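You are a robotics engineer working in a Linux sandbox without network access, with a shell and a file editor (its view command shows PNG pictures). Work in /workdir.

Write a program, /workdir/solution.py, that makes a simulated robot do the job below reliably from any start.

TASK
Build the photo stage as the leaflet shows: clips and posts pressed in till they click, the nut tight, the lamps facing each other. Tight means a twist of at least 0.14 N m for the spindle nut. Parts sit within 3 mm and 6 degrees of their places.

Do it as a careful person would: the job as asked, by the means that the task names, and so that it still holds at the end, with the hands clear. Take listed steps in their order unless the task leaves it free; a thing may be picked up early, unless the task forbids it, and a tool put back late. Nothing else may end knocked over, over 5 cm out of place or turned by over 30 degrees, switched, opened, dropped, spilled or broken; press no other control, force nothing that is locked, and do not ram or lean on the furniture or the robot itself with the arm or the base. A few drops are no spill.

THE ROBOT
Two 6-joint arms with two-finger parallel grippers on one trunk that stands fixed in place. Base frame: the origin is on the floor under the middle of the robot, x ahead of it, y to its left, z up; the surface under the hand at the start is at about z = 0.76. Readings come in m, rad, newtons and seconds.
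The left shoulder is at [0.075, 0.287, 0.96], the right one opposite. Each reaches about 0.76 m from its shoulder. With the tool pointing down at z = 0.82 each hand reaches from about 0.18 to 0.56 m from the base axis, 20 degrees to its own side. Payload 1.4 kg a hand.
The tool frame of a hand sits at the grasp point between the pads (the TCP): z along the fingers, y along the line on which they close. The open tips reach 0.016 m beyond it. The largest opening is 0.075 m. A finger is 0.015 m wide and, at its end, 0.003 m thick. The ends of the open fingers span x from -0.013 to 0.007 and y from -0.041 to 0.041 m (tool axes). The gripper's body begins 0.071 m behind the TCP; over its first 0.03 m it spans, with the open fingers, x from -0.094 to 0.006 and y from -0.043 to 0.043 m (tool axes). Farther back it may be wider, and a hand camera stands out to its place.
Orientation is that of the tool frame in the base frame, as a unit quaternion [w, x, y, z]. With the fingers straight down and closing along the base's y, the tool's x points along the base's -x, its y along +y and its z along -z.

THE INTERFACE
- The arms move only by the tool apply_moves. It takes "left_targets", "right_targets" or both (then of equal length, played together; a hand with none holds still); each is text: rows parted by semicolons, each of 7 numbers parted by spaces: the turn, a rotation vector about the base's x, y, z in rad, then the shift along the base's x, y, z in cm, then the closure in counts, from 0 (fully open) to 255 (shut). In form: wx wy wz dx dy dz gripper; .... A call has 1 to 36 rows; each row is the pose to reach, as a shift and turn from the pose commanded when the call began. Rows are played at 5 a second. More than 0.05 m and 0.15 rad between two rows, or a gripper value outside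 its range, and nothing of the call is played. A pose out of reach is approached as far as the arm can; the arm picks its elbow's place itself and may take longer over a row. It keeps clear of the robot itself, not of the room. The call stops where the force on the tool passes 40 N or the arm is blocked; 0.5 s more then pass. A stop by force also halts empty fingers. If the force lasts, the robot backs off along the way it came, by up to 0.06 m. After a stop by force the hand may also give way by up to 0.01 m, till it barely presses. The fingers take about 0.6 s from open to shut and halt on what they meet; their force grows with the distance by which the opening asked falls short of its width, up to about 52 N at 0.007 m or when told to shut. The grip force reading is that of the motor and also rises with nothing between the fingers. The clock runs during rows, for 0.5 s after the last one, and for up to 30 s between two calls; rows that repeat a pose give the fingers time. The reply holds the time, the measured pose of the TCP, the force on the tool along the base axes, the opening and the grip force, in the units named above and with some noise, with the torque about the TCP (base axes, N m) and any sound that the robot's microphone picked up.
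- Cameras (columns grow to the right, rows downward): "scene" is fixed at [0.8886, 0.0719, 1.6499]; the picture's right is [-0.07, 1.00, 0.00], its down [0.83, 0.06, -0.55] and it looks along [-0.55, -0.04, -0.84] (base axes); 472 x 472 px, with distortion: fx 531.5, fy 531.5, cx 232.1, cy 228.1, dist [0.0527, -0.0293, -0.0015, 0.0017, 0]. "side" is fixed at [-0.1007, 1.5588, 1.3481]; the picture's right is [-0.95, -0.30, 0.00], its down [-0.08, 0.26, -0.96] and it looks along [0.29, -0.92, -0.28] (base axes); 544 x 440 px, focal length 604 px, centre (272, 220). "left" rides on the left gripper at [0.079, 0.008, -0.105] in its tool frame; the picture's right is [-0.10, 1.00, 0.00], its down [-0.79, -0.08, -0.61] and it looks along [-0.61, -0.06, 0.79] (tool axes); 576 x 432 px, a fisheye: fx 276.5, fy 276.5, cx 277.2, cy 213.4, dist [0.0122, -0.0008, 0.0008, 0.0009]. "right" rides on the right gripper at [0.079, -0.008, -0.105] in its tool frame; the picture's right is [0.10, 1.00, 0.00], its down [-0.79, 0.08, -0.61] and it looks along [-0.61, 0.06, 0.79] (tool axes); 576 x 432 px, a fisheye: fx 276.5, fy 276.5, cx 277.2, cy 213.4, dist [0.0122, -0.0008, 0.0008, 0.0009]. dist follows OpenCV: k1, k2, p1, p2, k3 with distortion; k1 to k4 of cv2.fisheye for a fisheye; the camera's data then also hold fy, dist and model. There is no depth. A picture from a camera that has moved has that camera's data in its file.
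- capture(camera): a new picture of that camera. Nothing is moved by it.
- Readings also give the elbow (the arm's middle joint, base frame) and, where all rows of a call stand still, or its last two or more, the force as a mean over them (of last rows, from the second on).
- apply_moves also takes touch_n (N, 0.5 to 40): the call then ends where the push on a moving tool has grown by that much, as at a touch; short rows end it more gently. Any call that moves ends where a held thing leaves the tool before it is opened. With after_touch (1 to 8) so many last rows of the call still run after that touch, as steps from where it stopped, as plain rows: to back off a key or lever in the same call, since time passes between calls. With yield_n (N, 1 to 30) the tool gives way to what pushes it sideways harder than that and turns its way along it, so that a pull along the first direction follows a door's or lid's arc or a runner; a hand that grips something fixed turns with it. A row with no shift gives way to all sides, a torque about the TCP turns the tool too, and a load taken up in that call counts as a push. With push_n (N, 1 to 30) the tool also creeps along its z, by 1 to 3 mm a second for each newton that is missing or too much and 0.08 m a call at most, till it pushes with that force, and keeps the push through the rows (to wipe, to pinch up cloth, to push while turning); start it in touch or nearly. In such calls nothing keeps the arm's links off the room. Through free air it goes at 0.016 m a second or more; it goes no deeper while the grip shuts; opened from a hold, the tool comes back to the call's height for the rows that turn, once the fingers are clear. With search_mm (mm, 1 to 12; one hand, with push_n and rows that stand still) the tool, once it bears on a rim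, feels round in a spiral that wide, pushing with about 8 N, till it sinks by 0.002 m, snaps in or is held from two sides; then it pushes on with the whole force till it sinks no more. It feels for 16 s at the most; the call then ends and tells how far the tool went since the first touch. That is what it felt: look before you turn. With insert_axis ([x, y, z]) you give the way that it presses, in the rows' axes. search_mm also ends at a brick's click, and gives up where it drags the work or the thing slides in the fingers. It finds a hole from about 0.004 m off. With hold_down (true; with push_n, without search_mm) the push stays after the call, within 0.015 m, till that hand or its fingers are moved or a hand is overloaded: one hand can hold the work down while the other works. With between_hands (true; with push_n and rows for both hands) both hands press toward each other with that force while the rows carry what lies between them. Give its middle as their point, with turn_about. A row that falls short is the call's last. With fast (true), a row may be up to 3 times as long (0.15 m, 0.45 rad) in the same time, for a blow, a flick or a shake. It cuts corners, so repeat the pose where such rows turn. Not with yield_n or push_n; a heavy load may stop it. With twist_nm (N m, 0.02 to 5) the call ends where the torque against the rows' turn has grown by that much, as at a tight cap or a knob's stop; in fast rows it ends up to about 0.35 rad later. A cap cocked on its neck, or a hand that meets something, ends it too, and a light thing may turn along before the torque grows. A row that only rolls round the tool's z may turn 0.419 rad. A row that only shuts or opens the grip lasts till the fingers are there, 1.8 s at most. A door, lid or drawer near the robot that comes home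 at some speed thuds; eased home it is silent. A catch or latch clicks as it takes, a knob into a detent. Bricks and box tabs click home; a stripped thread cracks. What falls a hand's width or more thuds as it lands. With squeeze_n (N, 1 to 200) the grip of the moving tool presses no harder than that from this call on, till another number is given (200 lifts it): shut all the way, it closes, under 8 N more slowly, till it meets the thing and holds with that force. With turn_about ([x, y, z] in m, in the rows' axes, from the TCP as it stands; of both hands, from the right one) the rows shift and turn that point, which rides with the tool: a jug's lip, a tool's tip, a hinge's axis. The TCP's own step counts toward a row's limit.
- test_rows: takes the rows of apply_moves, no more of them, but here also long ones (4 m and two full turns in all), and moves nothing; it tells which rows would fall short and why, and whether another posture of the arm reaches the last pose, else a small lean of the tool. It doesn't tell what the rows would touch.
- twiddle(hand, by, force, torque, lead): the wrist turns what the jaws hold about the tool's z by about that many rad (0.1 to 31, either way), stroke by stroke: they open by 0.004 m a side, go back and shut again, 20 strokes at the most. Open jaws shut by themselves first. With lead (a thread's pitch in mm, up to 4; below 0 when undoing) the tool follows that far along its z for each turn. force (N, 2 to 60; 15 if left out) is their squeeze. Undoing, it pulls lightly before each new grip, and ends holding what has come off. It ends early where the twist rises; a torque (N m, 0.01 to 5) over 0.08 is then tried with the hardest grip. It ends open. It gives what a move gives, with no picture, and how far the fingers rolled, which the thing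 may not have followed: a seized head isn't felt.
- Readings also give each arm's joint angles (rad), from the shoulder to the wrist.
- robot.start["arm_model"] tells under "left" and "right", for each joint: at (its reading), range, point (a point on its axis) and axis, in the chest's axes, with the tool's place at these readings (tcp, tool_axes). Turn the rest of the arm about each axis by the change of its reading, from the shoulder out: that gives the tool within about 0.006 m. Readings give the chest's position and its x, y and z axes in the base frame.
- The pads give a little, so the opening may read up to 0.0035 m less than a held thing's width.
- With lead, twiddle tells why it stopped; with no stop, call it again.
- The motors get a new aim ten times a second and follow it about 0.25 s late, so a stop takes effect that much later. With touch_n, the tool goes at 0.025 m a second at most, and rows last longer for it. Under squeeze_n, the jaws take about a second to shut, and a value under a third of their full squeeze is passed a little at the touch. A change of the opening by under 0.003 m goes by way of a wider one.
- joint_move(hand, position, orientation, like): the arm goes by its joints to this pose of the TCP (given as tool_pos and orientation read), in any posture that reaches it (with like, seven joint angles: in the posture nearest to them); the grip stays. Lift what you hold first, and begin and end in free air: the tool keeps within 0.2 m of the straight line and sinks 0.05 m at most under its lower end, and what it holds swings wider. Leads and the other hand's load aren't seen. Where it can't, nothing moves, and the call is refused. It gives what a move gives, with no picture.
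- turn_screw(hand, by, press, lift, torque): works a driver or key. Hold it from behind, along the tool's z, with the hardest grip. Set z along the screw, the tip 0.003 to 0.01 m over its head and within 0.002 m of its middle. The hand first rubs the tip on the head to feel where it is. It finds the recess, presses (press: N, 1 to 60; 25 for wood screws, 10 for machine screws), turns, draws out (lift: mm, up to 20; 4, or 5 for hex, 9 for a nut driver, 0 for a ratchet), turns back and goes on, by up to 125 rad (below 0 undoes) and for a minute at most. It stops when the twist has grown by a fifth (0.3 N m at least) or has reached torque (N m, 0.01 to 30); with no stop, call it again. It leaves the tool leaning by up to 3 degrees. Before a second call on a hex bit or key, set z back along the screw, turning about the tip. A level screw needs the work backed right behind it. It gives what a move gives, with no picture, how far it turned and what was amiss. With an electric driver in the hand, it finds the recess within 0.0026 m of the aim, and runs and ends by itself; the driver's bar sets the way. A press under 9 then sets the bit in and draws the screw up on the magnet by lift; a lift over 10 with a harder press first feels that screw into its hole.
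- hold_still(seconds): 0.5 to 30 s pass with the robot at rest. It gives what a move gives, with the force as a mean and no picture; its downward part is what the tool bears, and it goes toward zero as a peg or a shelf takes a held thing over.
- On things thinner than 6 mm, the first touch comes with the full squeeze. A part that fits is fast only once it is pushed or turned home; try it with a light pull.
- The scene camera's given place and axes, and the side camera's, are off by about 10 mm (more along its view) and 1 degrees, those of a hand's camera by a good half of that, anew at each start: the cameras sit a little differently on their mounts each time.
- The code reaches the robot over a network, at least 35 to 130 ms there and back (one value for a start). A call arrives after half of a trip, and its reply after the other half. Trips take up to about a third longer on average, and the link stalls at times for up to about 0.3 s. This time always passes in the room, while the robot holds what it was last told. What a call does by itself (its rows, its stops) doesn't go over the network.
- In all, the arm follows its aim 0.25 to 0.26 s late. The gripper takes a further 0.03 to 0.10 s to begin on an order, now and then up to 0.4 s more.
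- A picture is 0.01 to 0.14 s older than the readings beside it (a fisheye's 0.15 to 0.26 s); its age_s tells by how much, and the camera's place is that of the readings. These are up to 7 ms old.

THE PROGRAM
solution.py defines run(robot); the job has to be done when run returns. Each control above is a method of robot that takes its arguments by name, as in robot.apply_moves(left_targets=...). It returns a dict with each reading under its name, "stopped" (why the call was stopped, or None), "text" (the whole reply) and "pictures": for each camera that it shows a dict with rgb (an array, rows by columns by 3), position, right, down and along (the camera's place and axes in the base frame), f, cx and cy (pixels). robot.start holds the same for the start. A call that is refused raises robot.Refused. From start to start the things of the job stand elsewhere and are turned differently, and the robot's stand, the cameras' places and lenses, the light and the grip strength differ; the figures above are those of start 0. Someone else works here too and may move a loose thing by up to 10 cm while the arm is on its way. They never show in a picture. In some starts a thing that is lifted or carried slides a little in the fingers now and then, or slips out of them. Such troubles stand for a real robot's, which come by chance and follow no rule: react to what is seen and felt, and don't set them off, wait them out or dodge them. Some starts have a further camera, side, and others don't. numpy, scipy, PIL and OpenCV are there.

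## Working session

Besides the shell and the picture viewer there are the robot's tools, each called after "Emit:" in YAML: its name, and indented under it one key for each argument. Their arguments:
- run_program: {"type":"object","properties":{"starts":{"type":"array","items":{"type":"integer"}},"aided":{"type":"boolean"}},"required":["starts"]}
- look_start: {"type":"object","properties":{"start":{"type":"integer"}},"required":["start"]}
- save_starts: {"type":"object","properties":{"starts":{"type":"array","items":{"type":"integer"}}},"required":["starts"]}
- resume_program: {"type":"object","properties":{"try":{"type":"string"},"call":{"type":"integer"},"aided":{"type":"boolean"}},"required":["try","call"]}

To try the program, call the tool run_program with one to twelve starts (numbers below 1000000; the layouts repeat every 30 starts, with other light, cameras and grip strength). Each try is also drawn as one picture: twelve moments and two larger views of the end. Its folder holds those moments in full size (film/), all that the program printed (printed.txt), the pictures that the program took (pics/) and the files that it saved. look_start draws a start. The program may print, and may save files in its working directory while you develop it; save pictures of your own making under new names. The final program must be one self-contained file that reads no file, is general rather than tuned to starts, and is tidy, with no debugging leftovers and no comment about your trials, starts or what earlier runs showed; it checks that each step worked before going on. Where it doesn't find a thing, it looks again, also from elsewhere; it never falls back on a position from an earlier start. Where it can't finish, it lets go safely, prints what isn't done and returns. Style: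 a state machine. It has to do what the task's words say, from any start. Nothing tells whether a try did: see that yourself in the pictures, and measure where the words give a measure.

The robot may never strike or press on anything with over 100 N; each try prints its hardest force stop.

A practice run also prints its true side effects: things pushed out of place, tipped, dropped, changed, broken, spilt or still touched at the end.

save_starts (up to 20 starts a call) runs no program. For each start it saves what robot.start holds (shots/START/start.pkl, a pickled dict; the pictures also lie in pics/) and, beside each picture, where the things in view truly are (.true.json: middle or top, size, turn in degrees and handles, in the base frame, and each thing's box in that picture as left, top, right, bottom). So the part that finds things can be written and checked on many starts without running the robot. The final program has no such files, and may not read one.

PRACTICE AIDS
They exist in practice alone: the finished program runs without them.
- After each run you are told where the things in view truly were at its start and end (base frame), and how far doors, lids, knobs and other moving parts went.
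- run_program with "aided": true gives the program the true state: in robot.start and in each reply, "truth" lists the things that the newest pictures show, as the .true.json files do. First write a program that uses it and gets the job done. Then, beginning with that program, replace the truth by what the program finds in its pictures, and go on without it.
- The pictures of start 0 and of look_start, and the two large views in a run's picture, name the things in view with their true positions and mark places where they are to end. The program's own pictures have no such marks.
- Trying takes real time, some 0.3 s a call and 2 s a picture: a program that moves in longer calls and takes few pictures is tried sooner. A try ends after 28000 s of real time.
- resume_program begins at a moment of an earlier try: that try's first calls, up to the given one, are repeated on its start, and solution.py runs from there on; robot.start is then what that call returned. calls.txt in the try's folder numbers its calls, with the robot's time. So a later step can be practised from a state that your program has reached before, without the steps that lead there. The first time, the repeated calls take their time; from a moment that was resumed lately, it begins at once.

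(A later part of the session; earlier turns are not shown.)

```bash
cd /workdir/src; sed -n 120,165p fit.py; cat find.py ground.py room.py
```

```text
def cast(bodies, eye, rays):
    """Distance, paint, normal and body of what the rays meet first; a body is (solids, pose)."""
    n = len(rays)
    dist, paint, normal, which = np.full(n, np.inf), np.full(n, -1), np.zeros((n, 3)), np.full(n, -1)
    for i, (solids, T) in enumerate(bodies):
        o, d = apply(inv(T), eye), rays @ T[:3, :3]
        for s in solids:
            c = s.middle - o
            near = np.flatnonzero(c @ c - (d @ c) ** 2 < s.size ** 2)
            if len(near):
                t, nrm = s.hit(o, d[near])
                first = t < dist[near]
                k = near[first]
                dist[k], paint[k], normal[k], which[k] = t[first], s.paint, nrm[first] @ T[:3, :3].T, i
    return dist, paint, normal, which


class Outline:
    """Points on the edges of a shape that a camera sees, and the colour step to be expected at each."""

    def __init__(self, view, cam, solids, T, others=(), spacing=2.5, limit=420):
        eye = apply(inv(T), cam[:3, 3])
        step = spacing * max(np.linalg.norm(eye - solids[0].middle), 0.06) / view.f[0]
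        lines = [line for s in solids for line in s.lines(eye, step)]
        self.P, self.D = (np.concatenate([line[i] for line in lines]) for i in (0, 1))
        self.axis = np.zeros_like(self.P)
        self.weight, self.side = np.ones(len(self.P)), np.zeros(len(self.P))
        self.view, self.cam, self.paint = view, cam, PAINT_NAMES[solids[0].paint]
        self.keep(view.inside(self.at(T)[0], 5))
        if not len(self.P):
            return
        uv, n = self.at(T)
        reach = np.linalg.norm(self.P - eye, axis=1)
        offsets = np.array([-0.4, 0.4, -2.5, 2.5])[:, None, None]
        rays = view.bearing((uv + offsets * n).reshape(-1, 2)) @ cam[:3, :3].T
        dist, paint, normal, which = (v.reshape((4, len(uv)) + v.shape[1:])
                                      for v in cast([(solids, T)] + list(others), cam[:3, 3], rays))
        seen = (dist[:2].min(0) > reach - 0.0045) & (which[:2] == 0).any(0)
        seen &= ~((which[2:] > 0) & (dist[2:] < reach - 0.002)).any(0)
        turn = (normal[0] * normal[1]).sum(1)
        with np.errstate(invalid='ignore'):
            crease = (paint[0] == paint[1]) & ((turn < 0.6) | (np.abs(dist[0] - dist[1]) > 0.005) & (turn < 0.9))
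        a, b = paint[0], paint[1]
        both = (a >= 0) & (b >= 0)


# ---------------------------------------------------------------- finding things in pictures

def socket_spots(view):
    """Pixels of dark holes within bright, colourless rims, the clearest first."""
    grey = view.img.min(2)
    spots = []
    for size in (7, 13, 25):
        shut = cv2.morphologyEx(grey, cv2.MORPH_CLOSE, cv2.getStructuringElement(cv2.MORPH_ELLIPSE, (size, size)))
        opened = cv2.morphologyEx(shut, cv2.MORPH_OPEN, np.ones((2 * size + 5, 2 * size + 5), np.uint8))
        holes = ((shut - grey > 0.4 * shut) & (shut > 1.25 * opened + 12)).astype(np.uint8)
        n, labels, stats, centres = cv2.connectedComponentsWithStats(holes)
        for i in range(1, n):
            x, y, w, h, area = stats[i]
            if area < max(4, 0.5 * w * h) or max(w, h) > 2.2 * size or not view.inside(centres[i], 6):
                continue
            a = np.linspace(0, 2 * np.pi, 16, endpoint=False)
            ring = np.c_[np.cos(a) * (w + 1), np.sin(a) * (h + 1)] / 2
            cuts = view.sample(centres[i] + np.linspace(0.9, 3.2, 14)[:, None, None] * ring, grey)
            rim, ground = cuts[:9].max(0), cuts[7:].min(0)
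            clear = np.percentile((rim - np.maximum(ground, grey[labels == i].min())) / (rim + 10), 20)
            if clear > 0.15:
                spots.append((clear, centres[i]))
    kept = []
    for _, uv in sorted(spots, key=lambda spot: -spot[0]):
        if all(np.linalg.norm(uv - other) > 6 for other in kept):
            kept.append(uv)
    return np.array(kept[:14]).reshape(-1, 2)


def base_guesses(view, cam):
    """Poses of the base at which three or four of its sockets lie on spots, the best first."""
    uv = socket_spots(view)
    uv = uv[(view.bearing(uv) @ cam[2, :3]) < -0.2]
    at = view.on_level(uv, BASE_TOP, cam)[:, :2] @ [1, 1j]
    marks = np.array(POST_SOCKETS + CLIP_SOCKETS) @ [0.001, 0.001j]
    guesses = {}
    for i, j in itertools.permutations(range(len(at)), 2):
        for a, b in itertools.combinations(range(4), 2):
            turn = (at[j] - at[i]) / (marks[b] - marks[a])
            miss = np.abs(at[i] + turn * (marks[:, None] - marks[a]) - at)
            hit, nearest = miss.min(1) < 0.02, miss.argmin(1)
            if abs(np.log(abs(turn))) < 0.25 and hit.sum() >= 3:
                centre = at[i] - turn * marks[a]
                T = pose(rz(np.angle(turn)), [centre.real, centre.imag, BASE_TOP])
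                guesses[tuple(np.where(hit, nearest, -1))] = T
    ranked = []
    for pairs, T0 in guesses.items():
        pairs, T = np.array(pairs), T0
        P, goal = np.c_[marks.real, marks.imag, np.zeros(4)][pairs >= 0], uv[pairs[pairs >= 0]]
        prior = np.linalg.inv(spread(3, 20, 50, 20))
        for _ in range(5):
            now = view.project(apply(T, P), cam).ravel()
            J = np.array([view.project(apply(nudged(T, e), P), cam).ravel() - now for e in np.eye(6) * 1e-5]).T / 1e-5
            T = nudged(T, np.linalg.solve(J.T @ J + prior, J.T @ (goal.ravel() - now) - prior @ offset(T, T0)))
        cost = ((view.project(apply(T, P), cam) - goal) ** 2).sum() + offset(T, T0) @ prior @ offset(T, T0)
        ranked.append((cost - 10 * len(P), T))
    return [T for _, T in sorted(ranked, key=lambda guess: guess[0])[:4]]


# ---------------------------------------------------------------- searching the table in many pictures at once

CELL = 0.0025
WHOLE_TABLE = ((0.16, -0.66), (0.84, 0.72))
CAMERA_DOUBT = spread(0.3, 0.3, 1.0, 1.0)


def uncovered(view):
    """Where a hand's picture is not covered by its own gripper."""
    uv = np.stack(np.meshgrid(np.arange(2, view.w, 4), np.arange(2, view.h, 4)), -1)
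    rays = view.bearing(uv.reshape(-1, 2)) @ view.cam[:3, :3].T
    free = np.isinf(cast(view.hands, view.cam[:3, 3], rays)[0]).reshape(uv.shape[:2])
    free &= view.inside(uv) & (uv[..., 1] < 0.69 * view.h)
    return cv2.resize(cv2.erode(free.astype(np.float32), np.ones((5, 5))), (view.w, view.h))


def worth(view, points):
    """Pixels of points, and how much a picture tells of them: the more, the nearer and steeper it sees them."""
    uv, ray = view.project(points, view.cam), view.cam[:3, 3] - points
    far = np.linalg.norm(ray, axis=-1)
    return uv, view.sample(uv, view.free) * view.inside(uv) * np.clip(ray[..., 2] / far - 0.35, 0, 1) / (far / 0.3) ** 2


def floor_at(bodies, xy):
    """The height of what lies under some places."""
    eye = np.array([0.45, 0.0, 100.0])
    rays = unit(np.c_[xy.reshape(-1, 2), np.full(xy.size // 2, BOARD)] - eye)
    return np.maximum(eye[2] + cast(bodies, eye, rays)[0] * rays[:, 2], TABLE).reshape(xy.shape[:-1])


class Ground:
    """Pictures laid over a grid of places, at some height over the bodies that bear things."""

    def __init__(self, views, area, bodies=()):
        self.views = views
        self.xy = np.stack(np.meshgrid(*(np.arange(a, b, CELL) for a, b in zip(*area)), indexing='ij'), -1)
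        self.floor = floor_at(bodies, self.xy)

    def mean(self, z, read):
        total = weights = 0
        for view in self.views:
            uv, weight = worth(view, np.dstack([self.xy, self.floor + z]))
            total, weights = total + weight * read(view, uv), weights + weight
        return total / (weights + 0.03)

    def tinted(self, paint, z):
        return self.mean(z, lambda view, uv: view.sample(uv, tint(view, paint))).astype(np.float32)

    def edges(self, z):
        """The mean edge at each place, as a complex number of twice its direction."""
        def read(view, uv):
            grey = cv2.GaussianBlur(np.log(view.sample(uv).mean(2) + 15), (0, 0), 0.7)
            g = cv2.Sobel(grey, -1, 0, 1) / 8 + 1j * cv2.Sobel(grey, -1, 1, 0) / 8
            return g * g / (np.abs(g) * (np.abs(g) + 0.03) + 1e-9)
        return self.mean(z, read)

    @staticmethod
    def stencil(radius):
        k = np.arange(-int(radius / CELL) - 1, int(radius / CELL) + 2) * CELL
        return np.stack(np.meshgrid(k, k, indexing='ij'), -1)

    @staticmethod
    def cover(field, inner, outer):
        kernel = inner / inner.sum() - outer / outer.sum()
        return cv2.filter2D(field, -1, kernel.astype(np.float32), borderType=cv2.BORDER_CONSTANT)

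    def spots(self, paint, z, hole, radius):
        """How much each place is the middle of a patch of some colour."""
        r = np.linalg.norm(self.stencil(1.3 * radius + 0.01), axis=-1)
        outer = (r > 1.3 * radius) & (r < 1.3 * radius + 0.01) | (r < 0.7 * hole)
        return self.cover(self.tinted(paint, z), (r >= hole) & (r < 0.9 * radius), outer)[None], [0.0]

    def oblongs(self, z, half):
        """How much each place is, in each turn, the middle of an oblong of edges; its weakest sides count most."""
        field, at = self.edges(z), self.stencil(np.hypot(*half) + 0.004)
        yaws, scores = np.arange(0, np.pi, np.pi / 18), []
        for yaw in yaws:
            local = at @ rz(yaw)[:2, :2]
            along = (field * np.exp(-2j * yaw)).real.astype(np.float32)
            sides = []
            for k, s in itertools.product((0, 1), (-1, 1)):
                side = np.exp(-0.5 * ((local[..., k] - s * half[k]) / 0.002) ** 2) * (np.abs(local[..., 1 - k]) < half[1 - k])
                sides.append((1 - 2 * k) * cv2.filter2D(along, -1, (side / side.sum()).astype(np.float32)))
            scores.append(np.tensordot([0.4, 0.3, 0.2, 0.1], np.sort(sides, axis=0), 1))
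        r = np.linalg.norm(at, axis=-1) < min(half)
        return np.array(scores) * cv2.filter2D(self.tinted('grey', z), -1, r / r.sum()) ** 2, yaws

    def racks(self):
        """How much each place is, in each turn, the middle of the board, going by its wooden racks."""
        field, at = self.tinted('wood', 0.019), self.stencil(0.36)
        yaws, scores = np.arange(-np.pi, np.pi, np.pi / 60), []
        for yaw in yaws:
            depth = np.min([(np.abs(at @ rz(yaw)[:2, :2] - s.middle[:2]) - np.ptp(s.corners, axis=0)[:2] / 2).max(-1)
                            for s in KINDS['board'].solids[1:4]], axis=0)
            scores.append(self.cover(field, depth < 0, (depth > 0.006) & (depth < 0.02)))
        return np.array(scores), yaws

    def peaks(self, votes, count, apart, taken=()):
        """The best places and turns, away from each other and from the (point, radius) that are taken."""
        scores, yaws = votes
        best, found = scores.max(0) * (self.floor < BASE_TOP + 0.04), []
        for point, radius in taken:
            best[np.linalg.norm(self.xy - point[:2], axis=-1) < radius] = 0
        while len(found) < count and best.max() > max(0.06, 0.4 * found[0][2] if found else 0):
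            k = np.unravel_index(best.argmax(), best.shape)
            found.append((np.r_[self.xy[k], self.floor[k]], yaws[scores[:, k[0], k[1]].argmax()], best[k]))
            best[np.linalg.norm(self.xy - self.xy[k], axis=-1) < apart] = 0
        return found


class Guess:
    """A pose that a thing may have, fitted to one picture after another; an unusual pose bears a handicap."""

    def __init__(self, kind, T, cov, handicap=0.0):
        self.kind, self.T, self.cov, self.handicap, self.scores = kind, T, cov, handicap, []

    def test(self, view, others, learn=True):
        match = fit(view, view.cam, self.kind.solids, self.T, learn * self.cov + CAMERA_DOUBT, view.hands + others)
        self.scores.append(match.score)
        if learn and match.quality > 0.4:
            damp = np.linalg.inv(np.eye(6) + match.info @ CAMERA_DOUBT)
            self.cov = np.linalg.inv(np.linalg.inv(self.cov) + damp @ match.info)
            self.T = nudged(self.T, self.cov @ damp @ match.pull)

    @property
    def score(self):
        return np.mean(self.scores) - self.handicap


def best_views(views, point, others, count):
    """Pictures that show a point well and from different sides."""
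    ways = [unit(view.cam[:3, 3] - point) for view in views]
    worths = np.array([worth(view, point + 0.012 * np.r_[np.eye(3), -np.eye(3)])[1].mean() for view in views])
    for i, view in enumerate(views):
        hit = cast(others, view.cam[:3, 3], -ways[i][None])[0][0]
        worths[i] *= hit > np.linalg.norm(view.cam[:3, 3] - point) - 0.02
    chosen = []
    while len(chosen) < count and worths.max() > 0.02:
        k = worths.argmax()
        chosen.append(views[k])
        worths *= np.minimum(np.linalg.norm(np.array(ways) - ways[k], axis=1) / 0.5, 1)
    return chosen


def likeliest(guesses, views, others):
    """Sifts guesses picture by picture, and scores the last ones afresh."""
    for view in views:
        for guess in guesses:
            guess.test(view, others)
        guesses = sorted(guesses, key=lambda guess: -guess.score)[:max(3, len(guesses) // 2)]
    for guess in guesses[:4]:
        guess.scores = []
        for view in views:
            guess.test(view, others, False)
    return max(guesses[:4], key=lambda guess: guess.score)


# ---------------------------------------------------------------- keeping clear

STAND = [box('black', (-90, 158), (-450, 450), (790, 860))] + [Disc('black', 48, 860, 1000, (60, y)) for y in (-300, 300)]
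RAISE = np.array([0, -1.0, 0, 1.0, 0, 0])


@functools.lru_cache(None)
def hand_balls(hand, width):
    """Balls (x, y, z, radius) that fill a hand, in its tool frame; the width is in mm."""
    balls = []
    for z in (16, 12, 8, 3, -3, -10, -18, -27, -37, -48, -60, -70):
        back, thick = max(-6 - (16 - z) * 0.885, -80), np.interp(z, (-70, -44, -14, 16), (27, 21, 8.5, 2.8))
        for x in np.linspace(back, 6.3, int((6.3 - back) / (6 + (16 - z) / 11)) + 1):
            balls += [(x, s * (width / 2 + y), z, 0) for s in (-1, 1) for y in (0, thick)]
    balls += [(x, y, -80, 11) for x in np.linspace(-85, -3, 6) for y in np.linspace(-37, 37, 6)]
    balls += [(-44, 0, z, 33) for z in (-110, -138, -166)] + [(x, 0, -116, 10) for x in range(-5, 75, 15)]
    balls.append((86, 8 * SIDE[hand], -114, 22))
    return np.array(balls) / 1000


def moved(T, balls):
    return np.c_[apply(T, balls[:, :3]), balls[:, 3]]


def balls_gap(A, B):
    return (cdist(A[:, :3], B[:, :3]) - A[:, 3:] - B[:, 3]).min()


def arm_balls(hand, q):
    """Balls along the wrist and the forearm, then five along the upper arm."""
    P, axes, _ = chain(hand, q)
    links = [[P[4] + 0.04 * axes[4], (P[3] + P[4]) / 2], np.linspace(P[3], P[2], 6)[:-1], np.linspace(P[2], P[1], 6)[:-1]]
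    return np.c_[np.concatenate(links), np.full(12, 0.036)]


class Room:
    """What one hand has to keep clear of, as things stand now; "but" leaves things out."""

    def __init__(self, world, hand, but=(), other=True):
        self.world, self.hand = world, hand
        bodies = [(STAND, np.eye(4))]
        bodies += [(t.solids, world.pose(t)) for t in world.things if t.found and t.parent != hand and t not in but]
        self.solids = [(s, inv(T)) for solids, T in bodies for s in solids if s.thick]
        self.middles = np.array([apply(inv(T), s.middle) for s, T in self.solids])
        self.sizes = np.array([s.size for s, _ in self.solids])
        self.load = [np.pad(apply(t.T, t.kind.skin), ((0, 0), (0, 1))) for t in world.things
                     if t.found and t.parent == hand and t not in but]
        self.other = None
        if other:
            mate = world.arms[OTHER[hand]]
            self.other = self.balls(mate.hand, mate.q, world.tool(mate.hand), mate.width)

    def balls(self, hand, q, T, width, load=()):
        return np.concatenate([moved(T, b) for b in [hand_balls(hand, round(width * 1000))] + list(load)]
                              + [arm_balls(hand, q)])

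    def clearance(self, q, width, T=None, far=0.03):
        """The least gap between the hand with its load and anything else, up to far."""
        T = self.world.rough_tool(self.hand, q) if T is None else T
        balls = self.balls(self.hand, q, T, width, self.load)
        P, r = balls[:-5, :3], balls[:-5, 3]
        least = min(far, (P[:, 2] - r).min() - TABLE, balls_gap(balls[:-12], balls[-5:]))
        near = cdist(self.middles, P) - r - self.sizes[:, None] < least
        for i in np.flatnonzero(near.any(1)):
            solid, into = self.solids[i]
            least = min(least, (solid.depth(apply(into, P[near[i]])) - r[near[i]]).min())
        if self.other is not None and balls_gap(balls[::4], self.other[::4]) < 0.1:
            least = min(least, balls_gap(balls, self.other) - 0.003)
        return least

    def passable(self, a, b, width, margin):
        n = int(np.abs((b - a) * [0.6, 0.6, 0.5, 0.3, 0.25, 0.15]).sum() / 0.02) + 2
        order = sorted(range(1, n), key=lambda i: -(i & -i))
        return all(self.clearance(a + (b - a) * i / n, width) >= margin for i in order)

    def route(self, a, b, width):
        """Corners of a free way between two sets of joint angles, or None."""
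        margin = min(0.02, 0.8 * self.clearance(a, width), 0.8 * self.clearance(b, width))
        margin = margin if margin > 0 else 1.3 * margin - 0.001

        def free(p, q):
            return leeway(q) > -0.03 and self.clearance(q, width) >= margin and self.passable(p, q, width, margin)

        if free(a, b):
            return [a, b]
        trees = [[[q]] + [[q, q + i * RAISE] for i in (0.15, 0.35, 0.6) if free(q, q + i * RAISE)] for q in (a, b)]
        for first, last in sorted(itertools.product(*trees), key=lambda ends: ends[1][-1][3] + ends[0][-1][3]):
            if free(first[-1], last[-1]):
                return first + last[::-1]
        rng = np.random.default_rng(0)
        for i in range(500):
            tree, others = trees[i % 2], trees[1 - i % 2]
            branch = tree[rng.integers(len(tree))]
            q = branch[-1] + rng.choice([0.1, 0.2, 0.4]) * (rng.normal(0, 1, 6) + 0.4 * RAISE)
            if leeway(q) > 0.03 and free(branch[-1], q):
                tree.append(branch + [q])
                other = min(others, key=lambda way: np.abs(way[-1] - q)[:5].sum())
                if free(q, other[-1]):
                    way = (tree[-1] + other[::-1])[::1 - 2 * (i % 2)]
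                    for k in range(len(way) - 2, 0, -1):
                        if free(way[k - 1], way[k + 1]):
                            del way[k]
                    return way
        return None


def viewpoints(world, hand, target, near, far, rng, count, leans=(-0.5, 0.7), aside=0.2):
    """Joint angles and tool poses from which a hand's camera has a point in the free part of its picture."""
    out = np.arctan2(*(target - shoulder(hand))[1::-1])
    for _ in range(count):
        R = tool_pose((0, 0, 0), out + rng.uniform(-1.8, 1.8), rng.uniform(*leans))[:3, :3] @ rx(rng.uniform(-0.4, 0.4))
        ray = R @ unit([-rng.uniform(0.12, 0.36), rng.uniform(-aside, aside), 1])
        T = pose(R, target - ray * rng.uniform(near, far) - R @ MOUNTS[hand][:3, 3])
        q = world.joints_for(hand, T, False)
        if leeway(q) > 0.08:
            yield q, T
```

```bash
cd /workdir/src; cat plan.py seats.py
```

```text
# ---------------------------------------------------------------- choosing grasps

SIDE_GAP = 0.007
LIFT = 0.045
Option = collections.namedtuple('Option', 'cost hand grasp pose')
Plan = collections.namedtuple('Plan', 'take way then')


class Grasp:
    """A pose of the tool on a part, the point between the pads, and the part's width there.
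    A flat grasp reaches down to what the part lies on; a rough one only serves to shift it."""

    def __init__(self, T, point, width, cost=0.0, flat=False, rough=False):
        self.T, self.point, self.width, self.cost, self.flat, self.rough = T, point, width, cost, flat, rough
        self.opening = min(OPENING, width + 2 * SIDE_GAP - 0.004 * rough)

    def turned(self, turn):
        return Grasp(turn @ self.T, apply(turn, self.point), self.width, self.cost, self.flat, self.rough)


def hand_gap(hand, T, width, P):
    """How far some points are from a hand at the pose T."""
    P = apply(inv(T), P)
    return min(s.depth(P).min() for s in finger_solids(round(width * 1000)))


def hand_points(hand, T, width):
    balls = hand_balls(hand, round(width * 1000))
    return apply(T, balls[balls[:, 3] == 0, :3])


@functools.lru_cache(None)
def grasps_of(name):
    kind, grasps = KINDS[name], []
    for hold in kind.holds:
        frame = {'x': rz(np.pi / 2), 'y': np.eye(3), 'z': rx(np.pi / 2)}[hold.axis]
        flips = (0, np.pi) if len(kind.turns) == 1 or hold.axis == 'z' else (0,)
        for lean, flip in itertools.product(np.radians(np.arange(-180, 180, 6) + 2), flips):
            R = frame @ rz(flip) @ ry(-lean) @ DOWN
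            T = pose(R, hold.point - hold.depth * R[:, 2])
            if hold.floor is not None:
                if abs(lean) > 0.85:
                    continue
                T[2, 3] += hold.floor - apply(T, [(-0.006, 0, 0.016), (0.0063, 0, 0.016)])[:, 2].min()
            P = hand_points('left', T, hold.width + 0.002)
            palm = finger_solids(0)[2].depth(apply(inv(T), kind.skin)).min()
            if palm > 0.01 and min(s.depth(P).min() for s in kind.solids if s.thick) > 0:
                grasps.append(Grasp(T, apply(T, hold.depth * UP), hold.width, hold.cost, hold.floor is not None))
    return grasps


def rough_grasps(kind, P):
    """Grasps from all sides on a part that lies at P, whichever way its faces look."""
    points, grasps = apply(P, kind.skin), []
    middle, low, top = apply(P, kind.middle), points[:, 2].min(), points[:, 2].max()
    for heading in np.radians(np.arange(0, 360, 8)):
        across = rz(heading)[:, 1]
        reach = (points - middle) @ across
        skew = np.arccos(np.abs(across @ P[:3, :3]).max())
        for lean, sunk in itertools.product(np.radians([-20, 0, 15, 27, 35, 39, 43, 47, 51]), (0.017, 0.011, 0.007)):
            point = np.r_[(middle + across * (reach.max() + reach.min()) / 2)[:2], max(top - sunk, low + 0.003) + 0.002]
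            grasps.append(Grasp(inv(P) @ backed(tool_pose(point, heading, lean), 0.012), apply(inv(P), point),
                                np.ptp(reach), 2 * skew + 60 * (0.017 - sunk), rough=True))
    return grasps


def pokes_of(kind):
    """Poses in which the fingertips press on a part's top: shut, or one on each side of a clip's slot."""
    pokes, top = [], kind.skin[:, 2].max() * UP
    frames = [(np.eye(3), 0.0)] if kind.round else [(np.eye(3), 0.011), (rz(np.pi / 2), 0.0)]
    for (frame, width), lean in itertools.product(frames, np.radians(np.arange(-16, 50, 6))):
        R = frame @ ry(-lean) @ DOWN
        tip = np.array([np.clip(-R[2, 0] / 0.17, -1, 1) * 0.006, 0, 0.016])
        pokes.append(Grasp(pose(R, top - R @ tip), top, width))
    return pokes


def hands_gap(giver, A, a, taker, B, b):
    """The gap between two hands with these poses and openings."""
    if balls_gap(*(moved(T, balls[balls[:, 3] > 0]) for T, balls in
                   ((A, hand_balls(giver, 0)), (B, hand_balls(taker, 0))))) < 0.006:
        return 0.0
    return min(hand_gap(giver, A, a, hand_points(taker, B, b)), hand_gap(taker, B, b, hand_points(giver, A, a)))


def backed(T, d):
    return T @ pose(None, -d * UP)


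class Planner:
    """Finds how to bring a thing to a pose: straight, by way of the board, or from hand to hand.
    A whim above zero shakes up the costs, so that other grasps get their turn."""

    def __init__(self, world, thing, board, whim=0):
        self.world, self.thing, self.board, self.kind = world, thing, board, thing.kind
        self.whim, self.chance = min(0.4 * whim, 1.0), np.random.default_rng(whim)
        self.rooms = {hand: Room(world, hand, but=[thing], other=False) for hand in HANDS}
        self.held = thing.parent in HANDS
        self.stances = {}

    def effort(self, hand, grasp, P, rise, slack):
        T = P @ grasp.T
        if T[2, 2] > 0.2:
            return np.inf
        least = leeway(self.world.joints_for(hand, T, False))
        if least >= slack:
            least = min(least, 0.03 + leeway(self.world.joints_for(hand, shifted(T, rise * UP), False)))
        return np.inf if least < slack else 4 * max(0, 0.25 - least) + (1 + T[2, 2])

    def squeeze(self, hand, grasp, P, rise, need):
        """A cost for how little room an open hand has on its way down to a grasp."""
        least = 0.008
        for h in (0.0025, 0.02, rise):
            T = shifted(P @ grasp.T, h * UP)
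            gap_here = self.rooms[hand].clearance(self.world.joints_for(hand, T, False), grasp.opening, T, 0.008)
            if gap_here < need:
                return np.inf
            least = min(least, gap_here + 0.004 * (grasp.flat and h < 0.01))
        return 100 * (0.008 - least)

    def best(self, hand, grasp, goals, rise, bound=np.inf, easy=False):
        """The cheapest of some (cost, pose) goals for one grasp, or None."""
        slack, need = (0.0, 0.0005) if easy else (0.03, 0.002)
        found = None
        efforts = [(cost + self.effort(hand, grasp, P, rise, slack), i) for i, (cost, P) in enumerate(goals)]
        for cost, i in sorted(efforts):
            if cost >= bound:
                break
            cost += self.squeeze(hand, grasp, goals[i][1], rise, need)
            if cost < bound:
                bound, found = cost, Option(cost, hand, grasp, goals[i][1])
        return found

    def options(self, goals, rise, grasps=None):
        """All grasps that serve at one of the goals, the cheapest first."""
        found = [self.best(hand, grasp, goals, rise) for hand in HANDS for grasp in grasps or grasps_of(self.thing.name)]
        found = [o._replace(cost=o.cost + o.grasp.cost + self.whim * self.chance.uniform(0, 2)) for o in found if o]
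        return sorted(found, key=lambda o: o.cost)

    def alike(self, P, cost=0.0):
        return [(cost, P @ turn) for turn in self.kind.turns]

    def straight(self, starts, goals, rise, suits=None):
        """The cheapest pair of a start and one of the goals with the same grasp, or None."""
        bound, found = np.inf, None
        for start in starts:
            if start.cost >= bound:
                continue
            some = goals if suits is None else [goal for goal in goals if suits(start, goal[1])]
            end = self.best(start.hand, start.grasp, some, rise, bound - start.cost, self.held)
            if end:
                bound, found = start.cost + end.cost, (start, end)
        return found

    def spots(self, count=5):
        """Free places on the board, within reach of both hands where that can be."""
        B, size = self.world.pose(self.board), self.kind.size
        room = self.rooms['left']
        places = apply(B, [(x, y, 0) for x in np.arange(-0.135, 0.14, 0.015) for y in np.arange(-0.29, 0.3, 0.015)])
        inside = (np.abs(apply(inv(B), places)[:, :2]) < np.array([0.155, 0.315]) - size).all(1)
        free = np.min([s.depth(apply(into, places + 0.005 * UP)) for s, into in room.solids
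                       if s is not self.board.solids[0]], axis=0) - size
        far = np.max([np.abs(np.linalg.norm((places - shoulder(h))[:, :2], axis=1) - 0.36) for h in HANDS], axis=0)
        costs = np.where(inside & (free > 0.008), 6 * far + 25 * np.maximum(0.04 - free, 0), np.inf)
        chosen = []
        for i in np.argsort(costs):
            if costs[i] < np.inf and len(chosen) < count and all(np.linalg.norm(places[i] - p) > 0.05 for p in chosen):
                chosen.append(places[i])
        return chosen

    def layings(self, rest):
        """Poses in which the thing could be put down in one way of lying."""
        upright = abs(rest[2, 2]) > 0.9
        yaws = np.arange(0, 2 * np.pi / (len(self.kind.turns) if upright else 1) - 0.01, np.pi / 9)
        return [pose(rz(yaw), spot) @ rest for spot in self.spots() for yaw in yaws]

    def stops(self, rest, ends):
        """Where the thing could be put down so that one of the ending grasps can take it from there."""
        goals = []
        for P in self.layings(rest):
            bound = np.inf
            for end in ends[:30]:
                again = self.best(end.hand, end.grasp, self.alike(P), LIFT, bound - end.cost)
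                bound = end.cost + again.cost if again else bound
            goals += self.alike(P, bound) if bound < np.inf else []
        return goals

    def handy(self, rest):
        """Places to put the thing down at where no end is in sight yet, with costs left to chance."""
        rng = np.random.default_rng(int(1e6 * abs(self.world.pose(self.thing)[0, 3])))
        return [goal for P in self.layings(rest) for goal in self.alike(P, rng.uniform(0, 2) - rest[2, 2])]

    def meeting(self, start, taker, grasp):
        """Where in the air the thing could be while both hands hold it."""
        giver, world = start.hand, self.world
        if giver not in self.stances:
            rng, self.stances[giver] = np.random.default_rng(0), []
            for _ in range(2500):
                T = tool_pose(rng.uniform((0.3, -0.1, 0.95), (0.48, 0.1, 1.1)),
                              -SIDE[giver] * rng.uniform(-0.6, 2.2), rng.uniform(-0.3, 1.9))
                T[:3, :3] = T[:3, :3] @ rz(rng.uniform(-1.8, 1.8))
                qs = [world.joints_for(giver, backed(T, d), False) for d in (0, 0.04)]
                if min(map(leeway, qs)) > 0.12:
                    self.stances[giver].append((min(map(leeway, qs)), qs[0], T))
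        found, across = [], inv(start.grasp.T) @ grasp.T
        for least, q, T in self.stances[giver]:
            other = world.joints_for(taker, T @ across, False)
            if leeway(other) > 0.1:
                least = min(least, leeway(other), leeway(world.joints_for(taker, backed(T @ across, 0.05), False)))
                found += [(min(least, 0.35) - 0.3 * T[2, 3], len(found), q, T, other)] if least > 0.1 else []
        for _, _, q, T, other in sorted(found, reverse=True)[:25]:
            room, P = self.rooms[giver], T @ inv(start.grasp.T)
            mine, theirs = room.balls(giver, q, T, 0.02), room.balls(taker, other, T @ across, 0.02)
            if (min(balls_gap(mine[-12:], theirs), balls_gap(theirs[-12:], mine)) > 0.02
                    and apply(P, self.kind.skin)[:, 2].min() > 0.92 and room.clearance(q, 0.02, T) > 0.025
                    and self.rooms[taker].clearance(other, 0.02, T @ across) > 0.025):
                return P
        return None

    def through_air(self, starts, ends):
        need = 0.002 if self.held else 0.004
        pairs = []
        for start, turn in itertools.product(starts, self.kind.turns[::2 if self.kind.round else 1]):
            for end in ends:
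                along = start.grasp.T[:3, 2] @ turn[:3, :3] @ end.grasp.T[:3, 2]
                if end.hand != start.hand and along < 0.35:
                    pairs.append((start.cost + end.cost + max(along, -0.4), len(pairs), start, end, turn))
        searches = 0
        for _, _, start, end, turn in sorted(pairs)[:6000]:
            a, b = start.grasp, end.grasp.turned(turn)
            if all(hands_gap(start.hand, backed(a.T, da), wa, end.hand, backed(b.T, db), wb) > need for da, wa, db, wb in
                   ((0, a.width, 0, b.opening), (0, a.opening, 0, b.width), (0, a.width, 0.012, b.opening),
                    (0.012, a.opening, 0, b.width))):
                P, searches = self.meeting(start, end.hand, b), searches + 1
                if P is not None:
                    return start, Option(end.cost, end.hand, b, P)
                if searches > 120:
                    break
        return None

    def starts(self, grasp=None):
        now = self.world.pose(self.thing)
        return [Option(0.0, self.thing.parent, grasp, now)] if self.held else self.options(self.alike(now), LIFT)

    def direct(self, starts, goal, step):
        """The grasp and the turn with which the thing goes straight to its seat; a nut needs room to turn on."""
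        def spins(start, P):
            return all(leeway(self.world.joints_for(start.hand, P @ pose(rz(-a)) @ start.grasp.T, False)) > 0.08
                       for a in (0.5, 1.0, 1.5))

        return self.straight([start for start in starts if not start.grasp.rough], self.alike(goal), step.rise,
                             spins if step.fix == 'screw' else None)

    def plan(self, goal, step, grasp=None):
        """The next grasp and what to do with it; grasp is the present one where the thing is held."""
        now, starts = self.world.pose(self.thing), self.starts(grasp)
        found = self.direct(starts, goal, step)
        if found:
            return Plan(found[0], 'seat', found[1])
        ends = self.options(self.alike(goal), step.rise)
        if not ends:
            raise Trouble('the place of the %s is out of reach' % step.title)
        rests = sorted(self.kind.rests, key=lambda rest: (rest[2, 2] < 0.9, -rest[2, :3] @ now[2, :3]))[:2]
        stops = functools.lru_cache(None)(lambda i: self.stops(rests[i], ends))
        for i in range(len(rests)):
            found = starts and self.straight(starts, stops(i), LIFT)
            if found:
                return Plan(found[0], 'board', found[1])
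        if rests and not self.held:
            starts = starts + self.options([(1.0, now)], LIFT, rough_grasps(self.kind, now))
        if rests and (not self.held or grasp.rough):
            lying = min((rest @ turn for rest in self.kind.rests for turn in self.kind.turns),
                        key=lambda rest: -rest[2, :3] @ now[2, :3])
            found = self.straight(starts[:20], self.stops(lying, ends) or self.handy(lying), LIFT)
            if found:
                return Plan(found[0], 'board', found[1])
        starts = [start for start in starts if not start.grasp.rough]
        found = self.through_air(starts, ends)
        if found:
            return Plan(found[0], 'air', found[1])
        found = self.straight(starts[:12], [goal for rest in self.kind.rests for goal in self.handy(rest)], LIFT)
        if found:
            return Plan(found[0], 'board', found[1])
        raise Trouble('no way to bring the %s to its place' % step.title)


# ---------------------------------------------------------------- the job, as the leaflet shows it

class Step:
    """A part and its seat: the step whose part carries it (else the base), its pose there (mm, degrees),
    how far it slides in, from how high over that it is lined up, how it is made fast, and what is to be seen beside it."""

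    def __init__(self, title, name, host, point, yaw, entry, hover=14, fix=None, marks=()):
        self.title, self.name, self.host, self.fix, self.marks = title, name, host, fix, marks
        self.seat = self.turned = pose(rz(np.radians(yaw)), np.array(point) / 1000)
        self.entry, self.hover, self.rise = entry / 1000, hover / 1000, (entry + hover + 10) / 1000
        self.thing, self.done, self.troubles, self.moves = None, False, 0, 0

    @property
    def place(self):
        """The pose of the seated part; a round one counts as not turned."""
        return self.seat if KINDS[self.name].round else self.turned


def leaflet_steps():
    ring = Step('bearing ring', 'ring', None, SPINDLE + (0,), 0, 36.6)
    platter = Step('platter', 'platter', None, SPINDLE + (10,), 0, 26.6)
    nut = Step('spindle nut', 'nut', None, SPINDLE + (27,), 0, 9.6, fix='screw', marks=[platter])
    plinth = Step('plinth', 'plinth', None, SPINDLE + (15,), 0, 12, 24, marks=[platter])
    clips = [Step(side + ' clip', 'clip', None, at + (-11,), 90, 11, fix='click') for side, at in zip(HANDS, CLIP_SOCKETS)]
    posts = [Step(side + ' post', 'post', None, at + (-13,), 0, 13, fix='click') for side, at in zip(HANDS, POST_SOCKETS)]
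    lamps = [Step(side + ' lamp', 'lamp', post, (0, 0, 73.3), -90 * SIDE[side], 11.7, marks=[post])
             for side, post in zip(HANDS, posts)]
    filters = [Step(name + ' filter', name, lamp, (13.6, 0, 2.9), 0, 33.1, marks=[lamp])
               for name, lamp in zip(('orange', 'blue'), lamps)]
    backdrop = Step('backdrop', 'backdrop', None, (CLIP_SOCKETS[0][0], 0, 5.8), 90, 17.2, marks=clips)
    return [ring, platter, nut, plinth] + clips + posts + lamps + filters + [backdrop]
```

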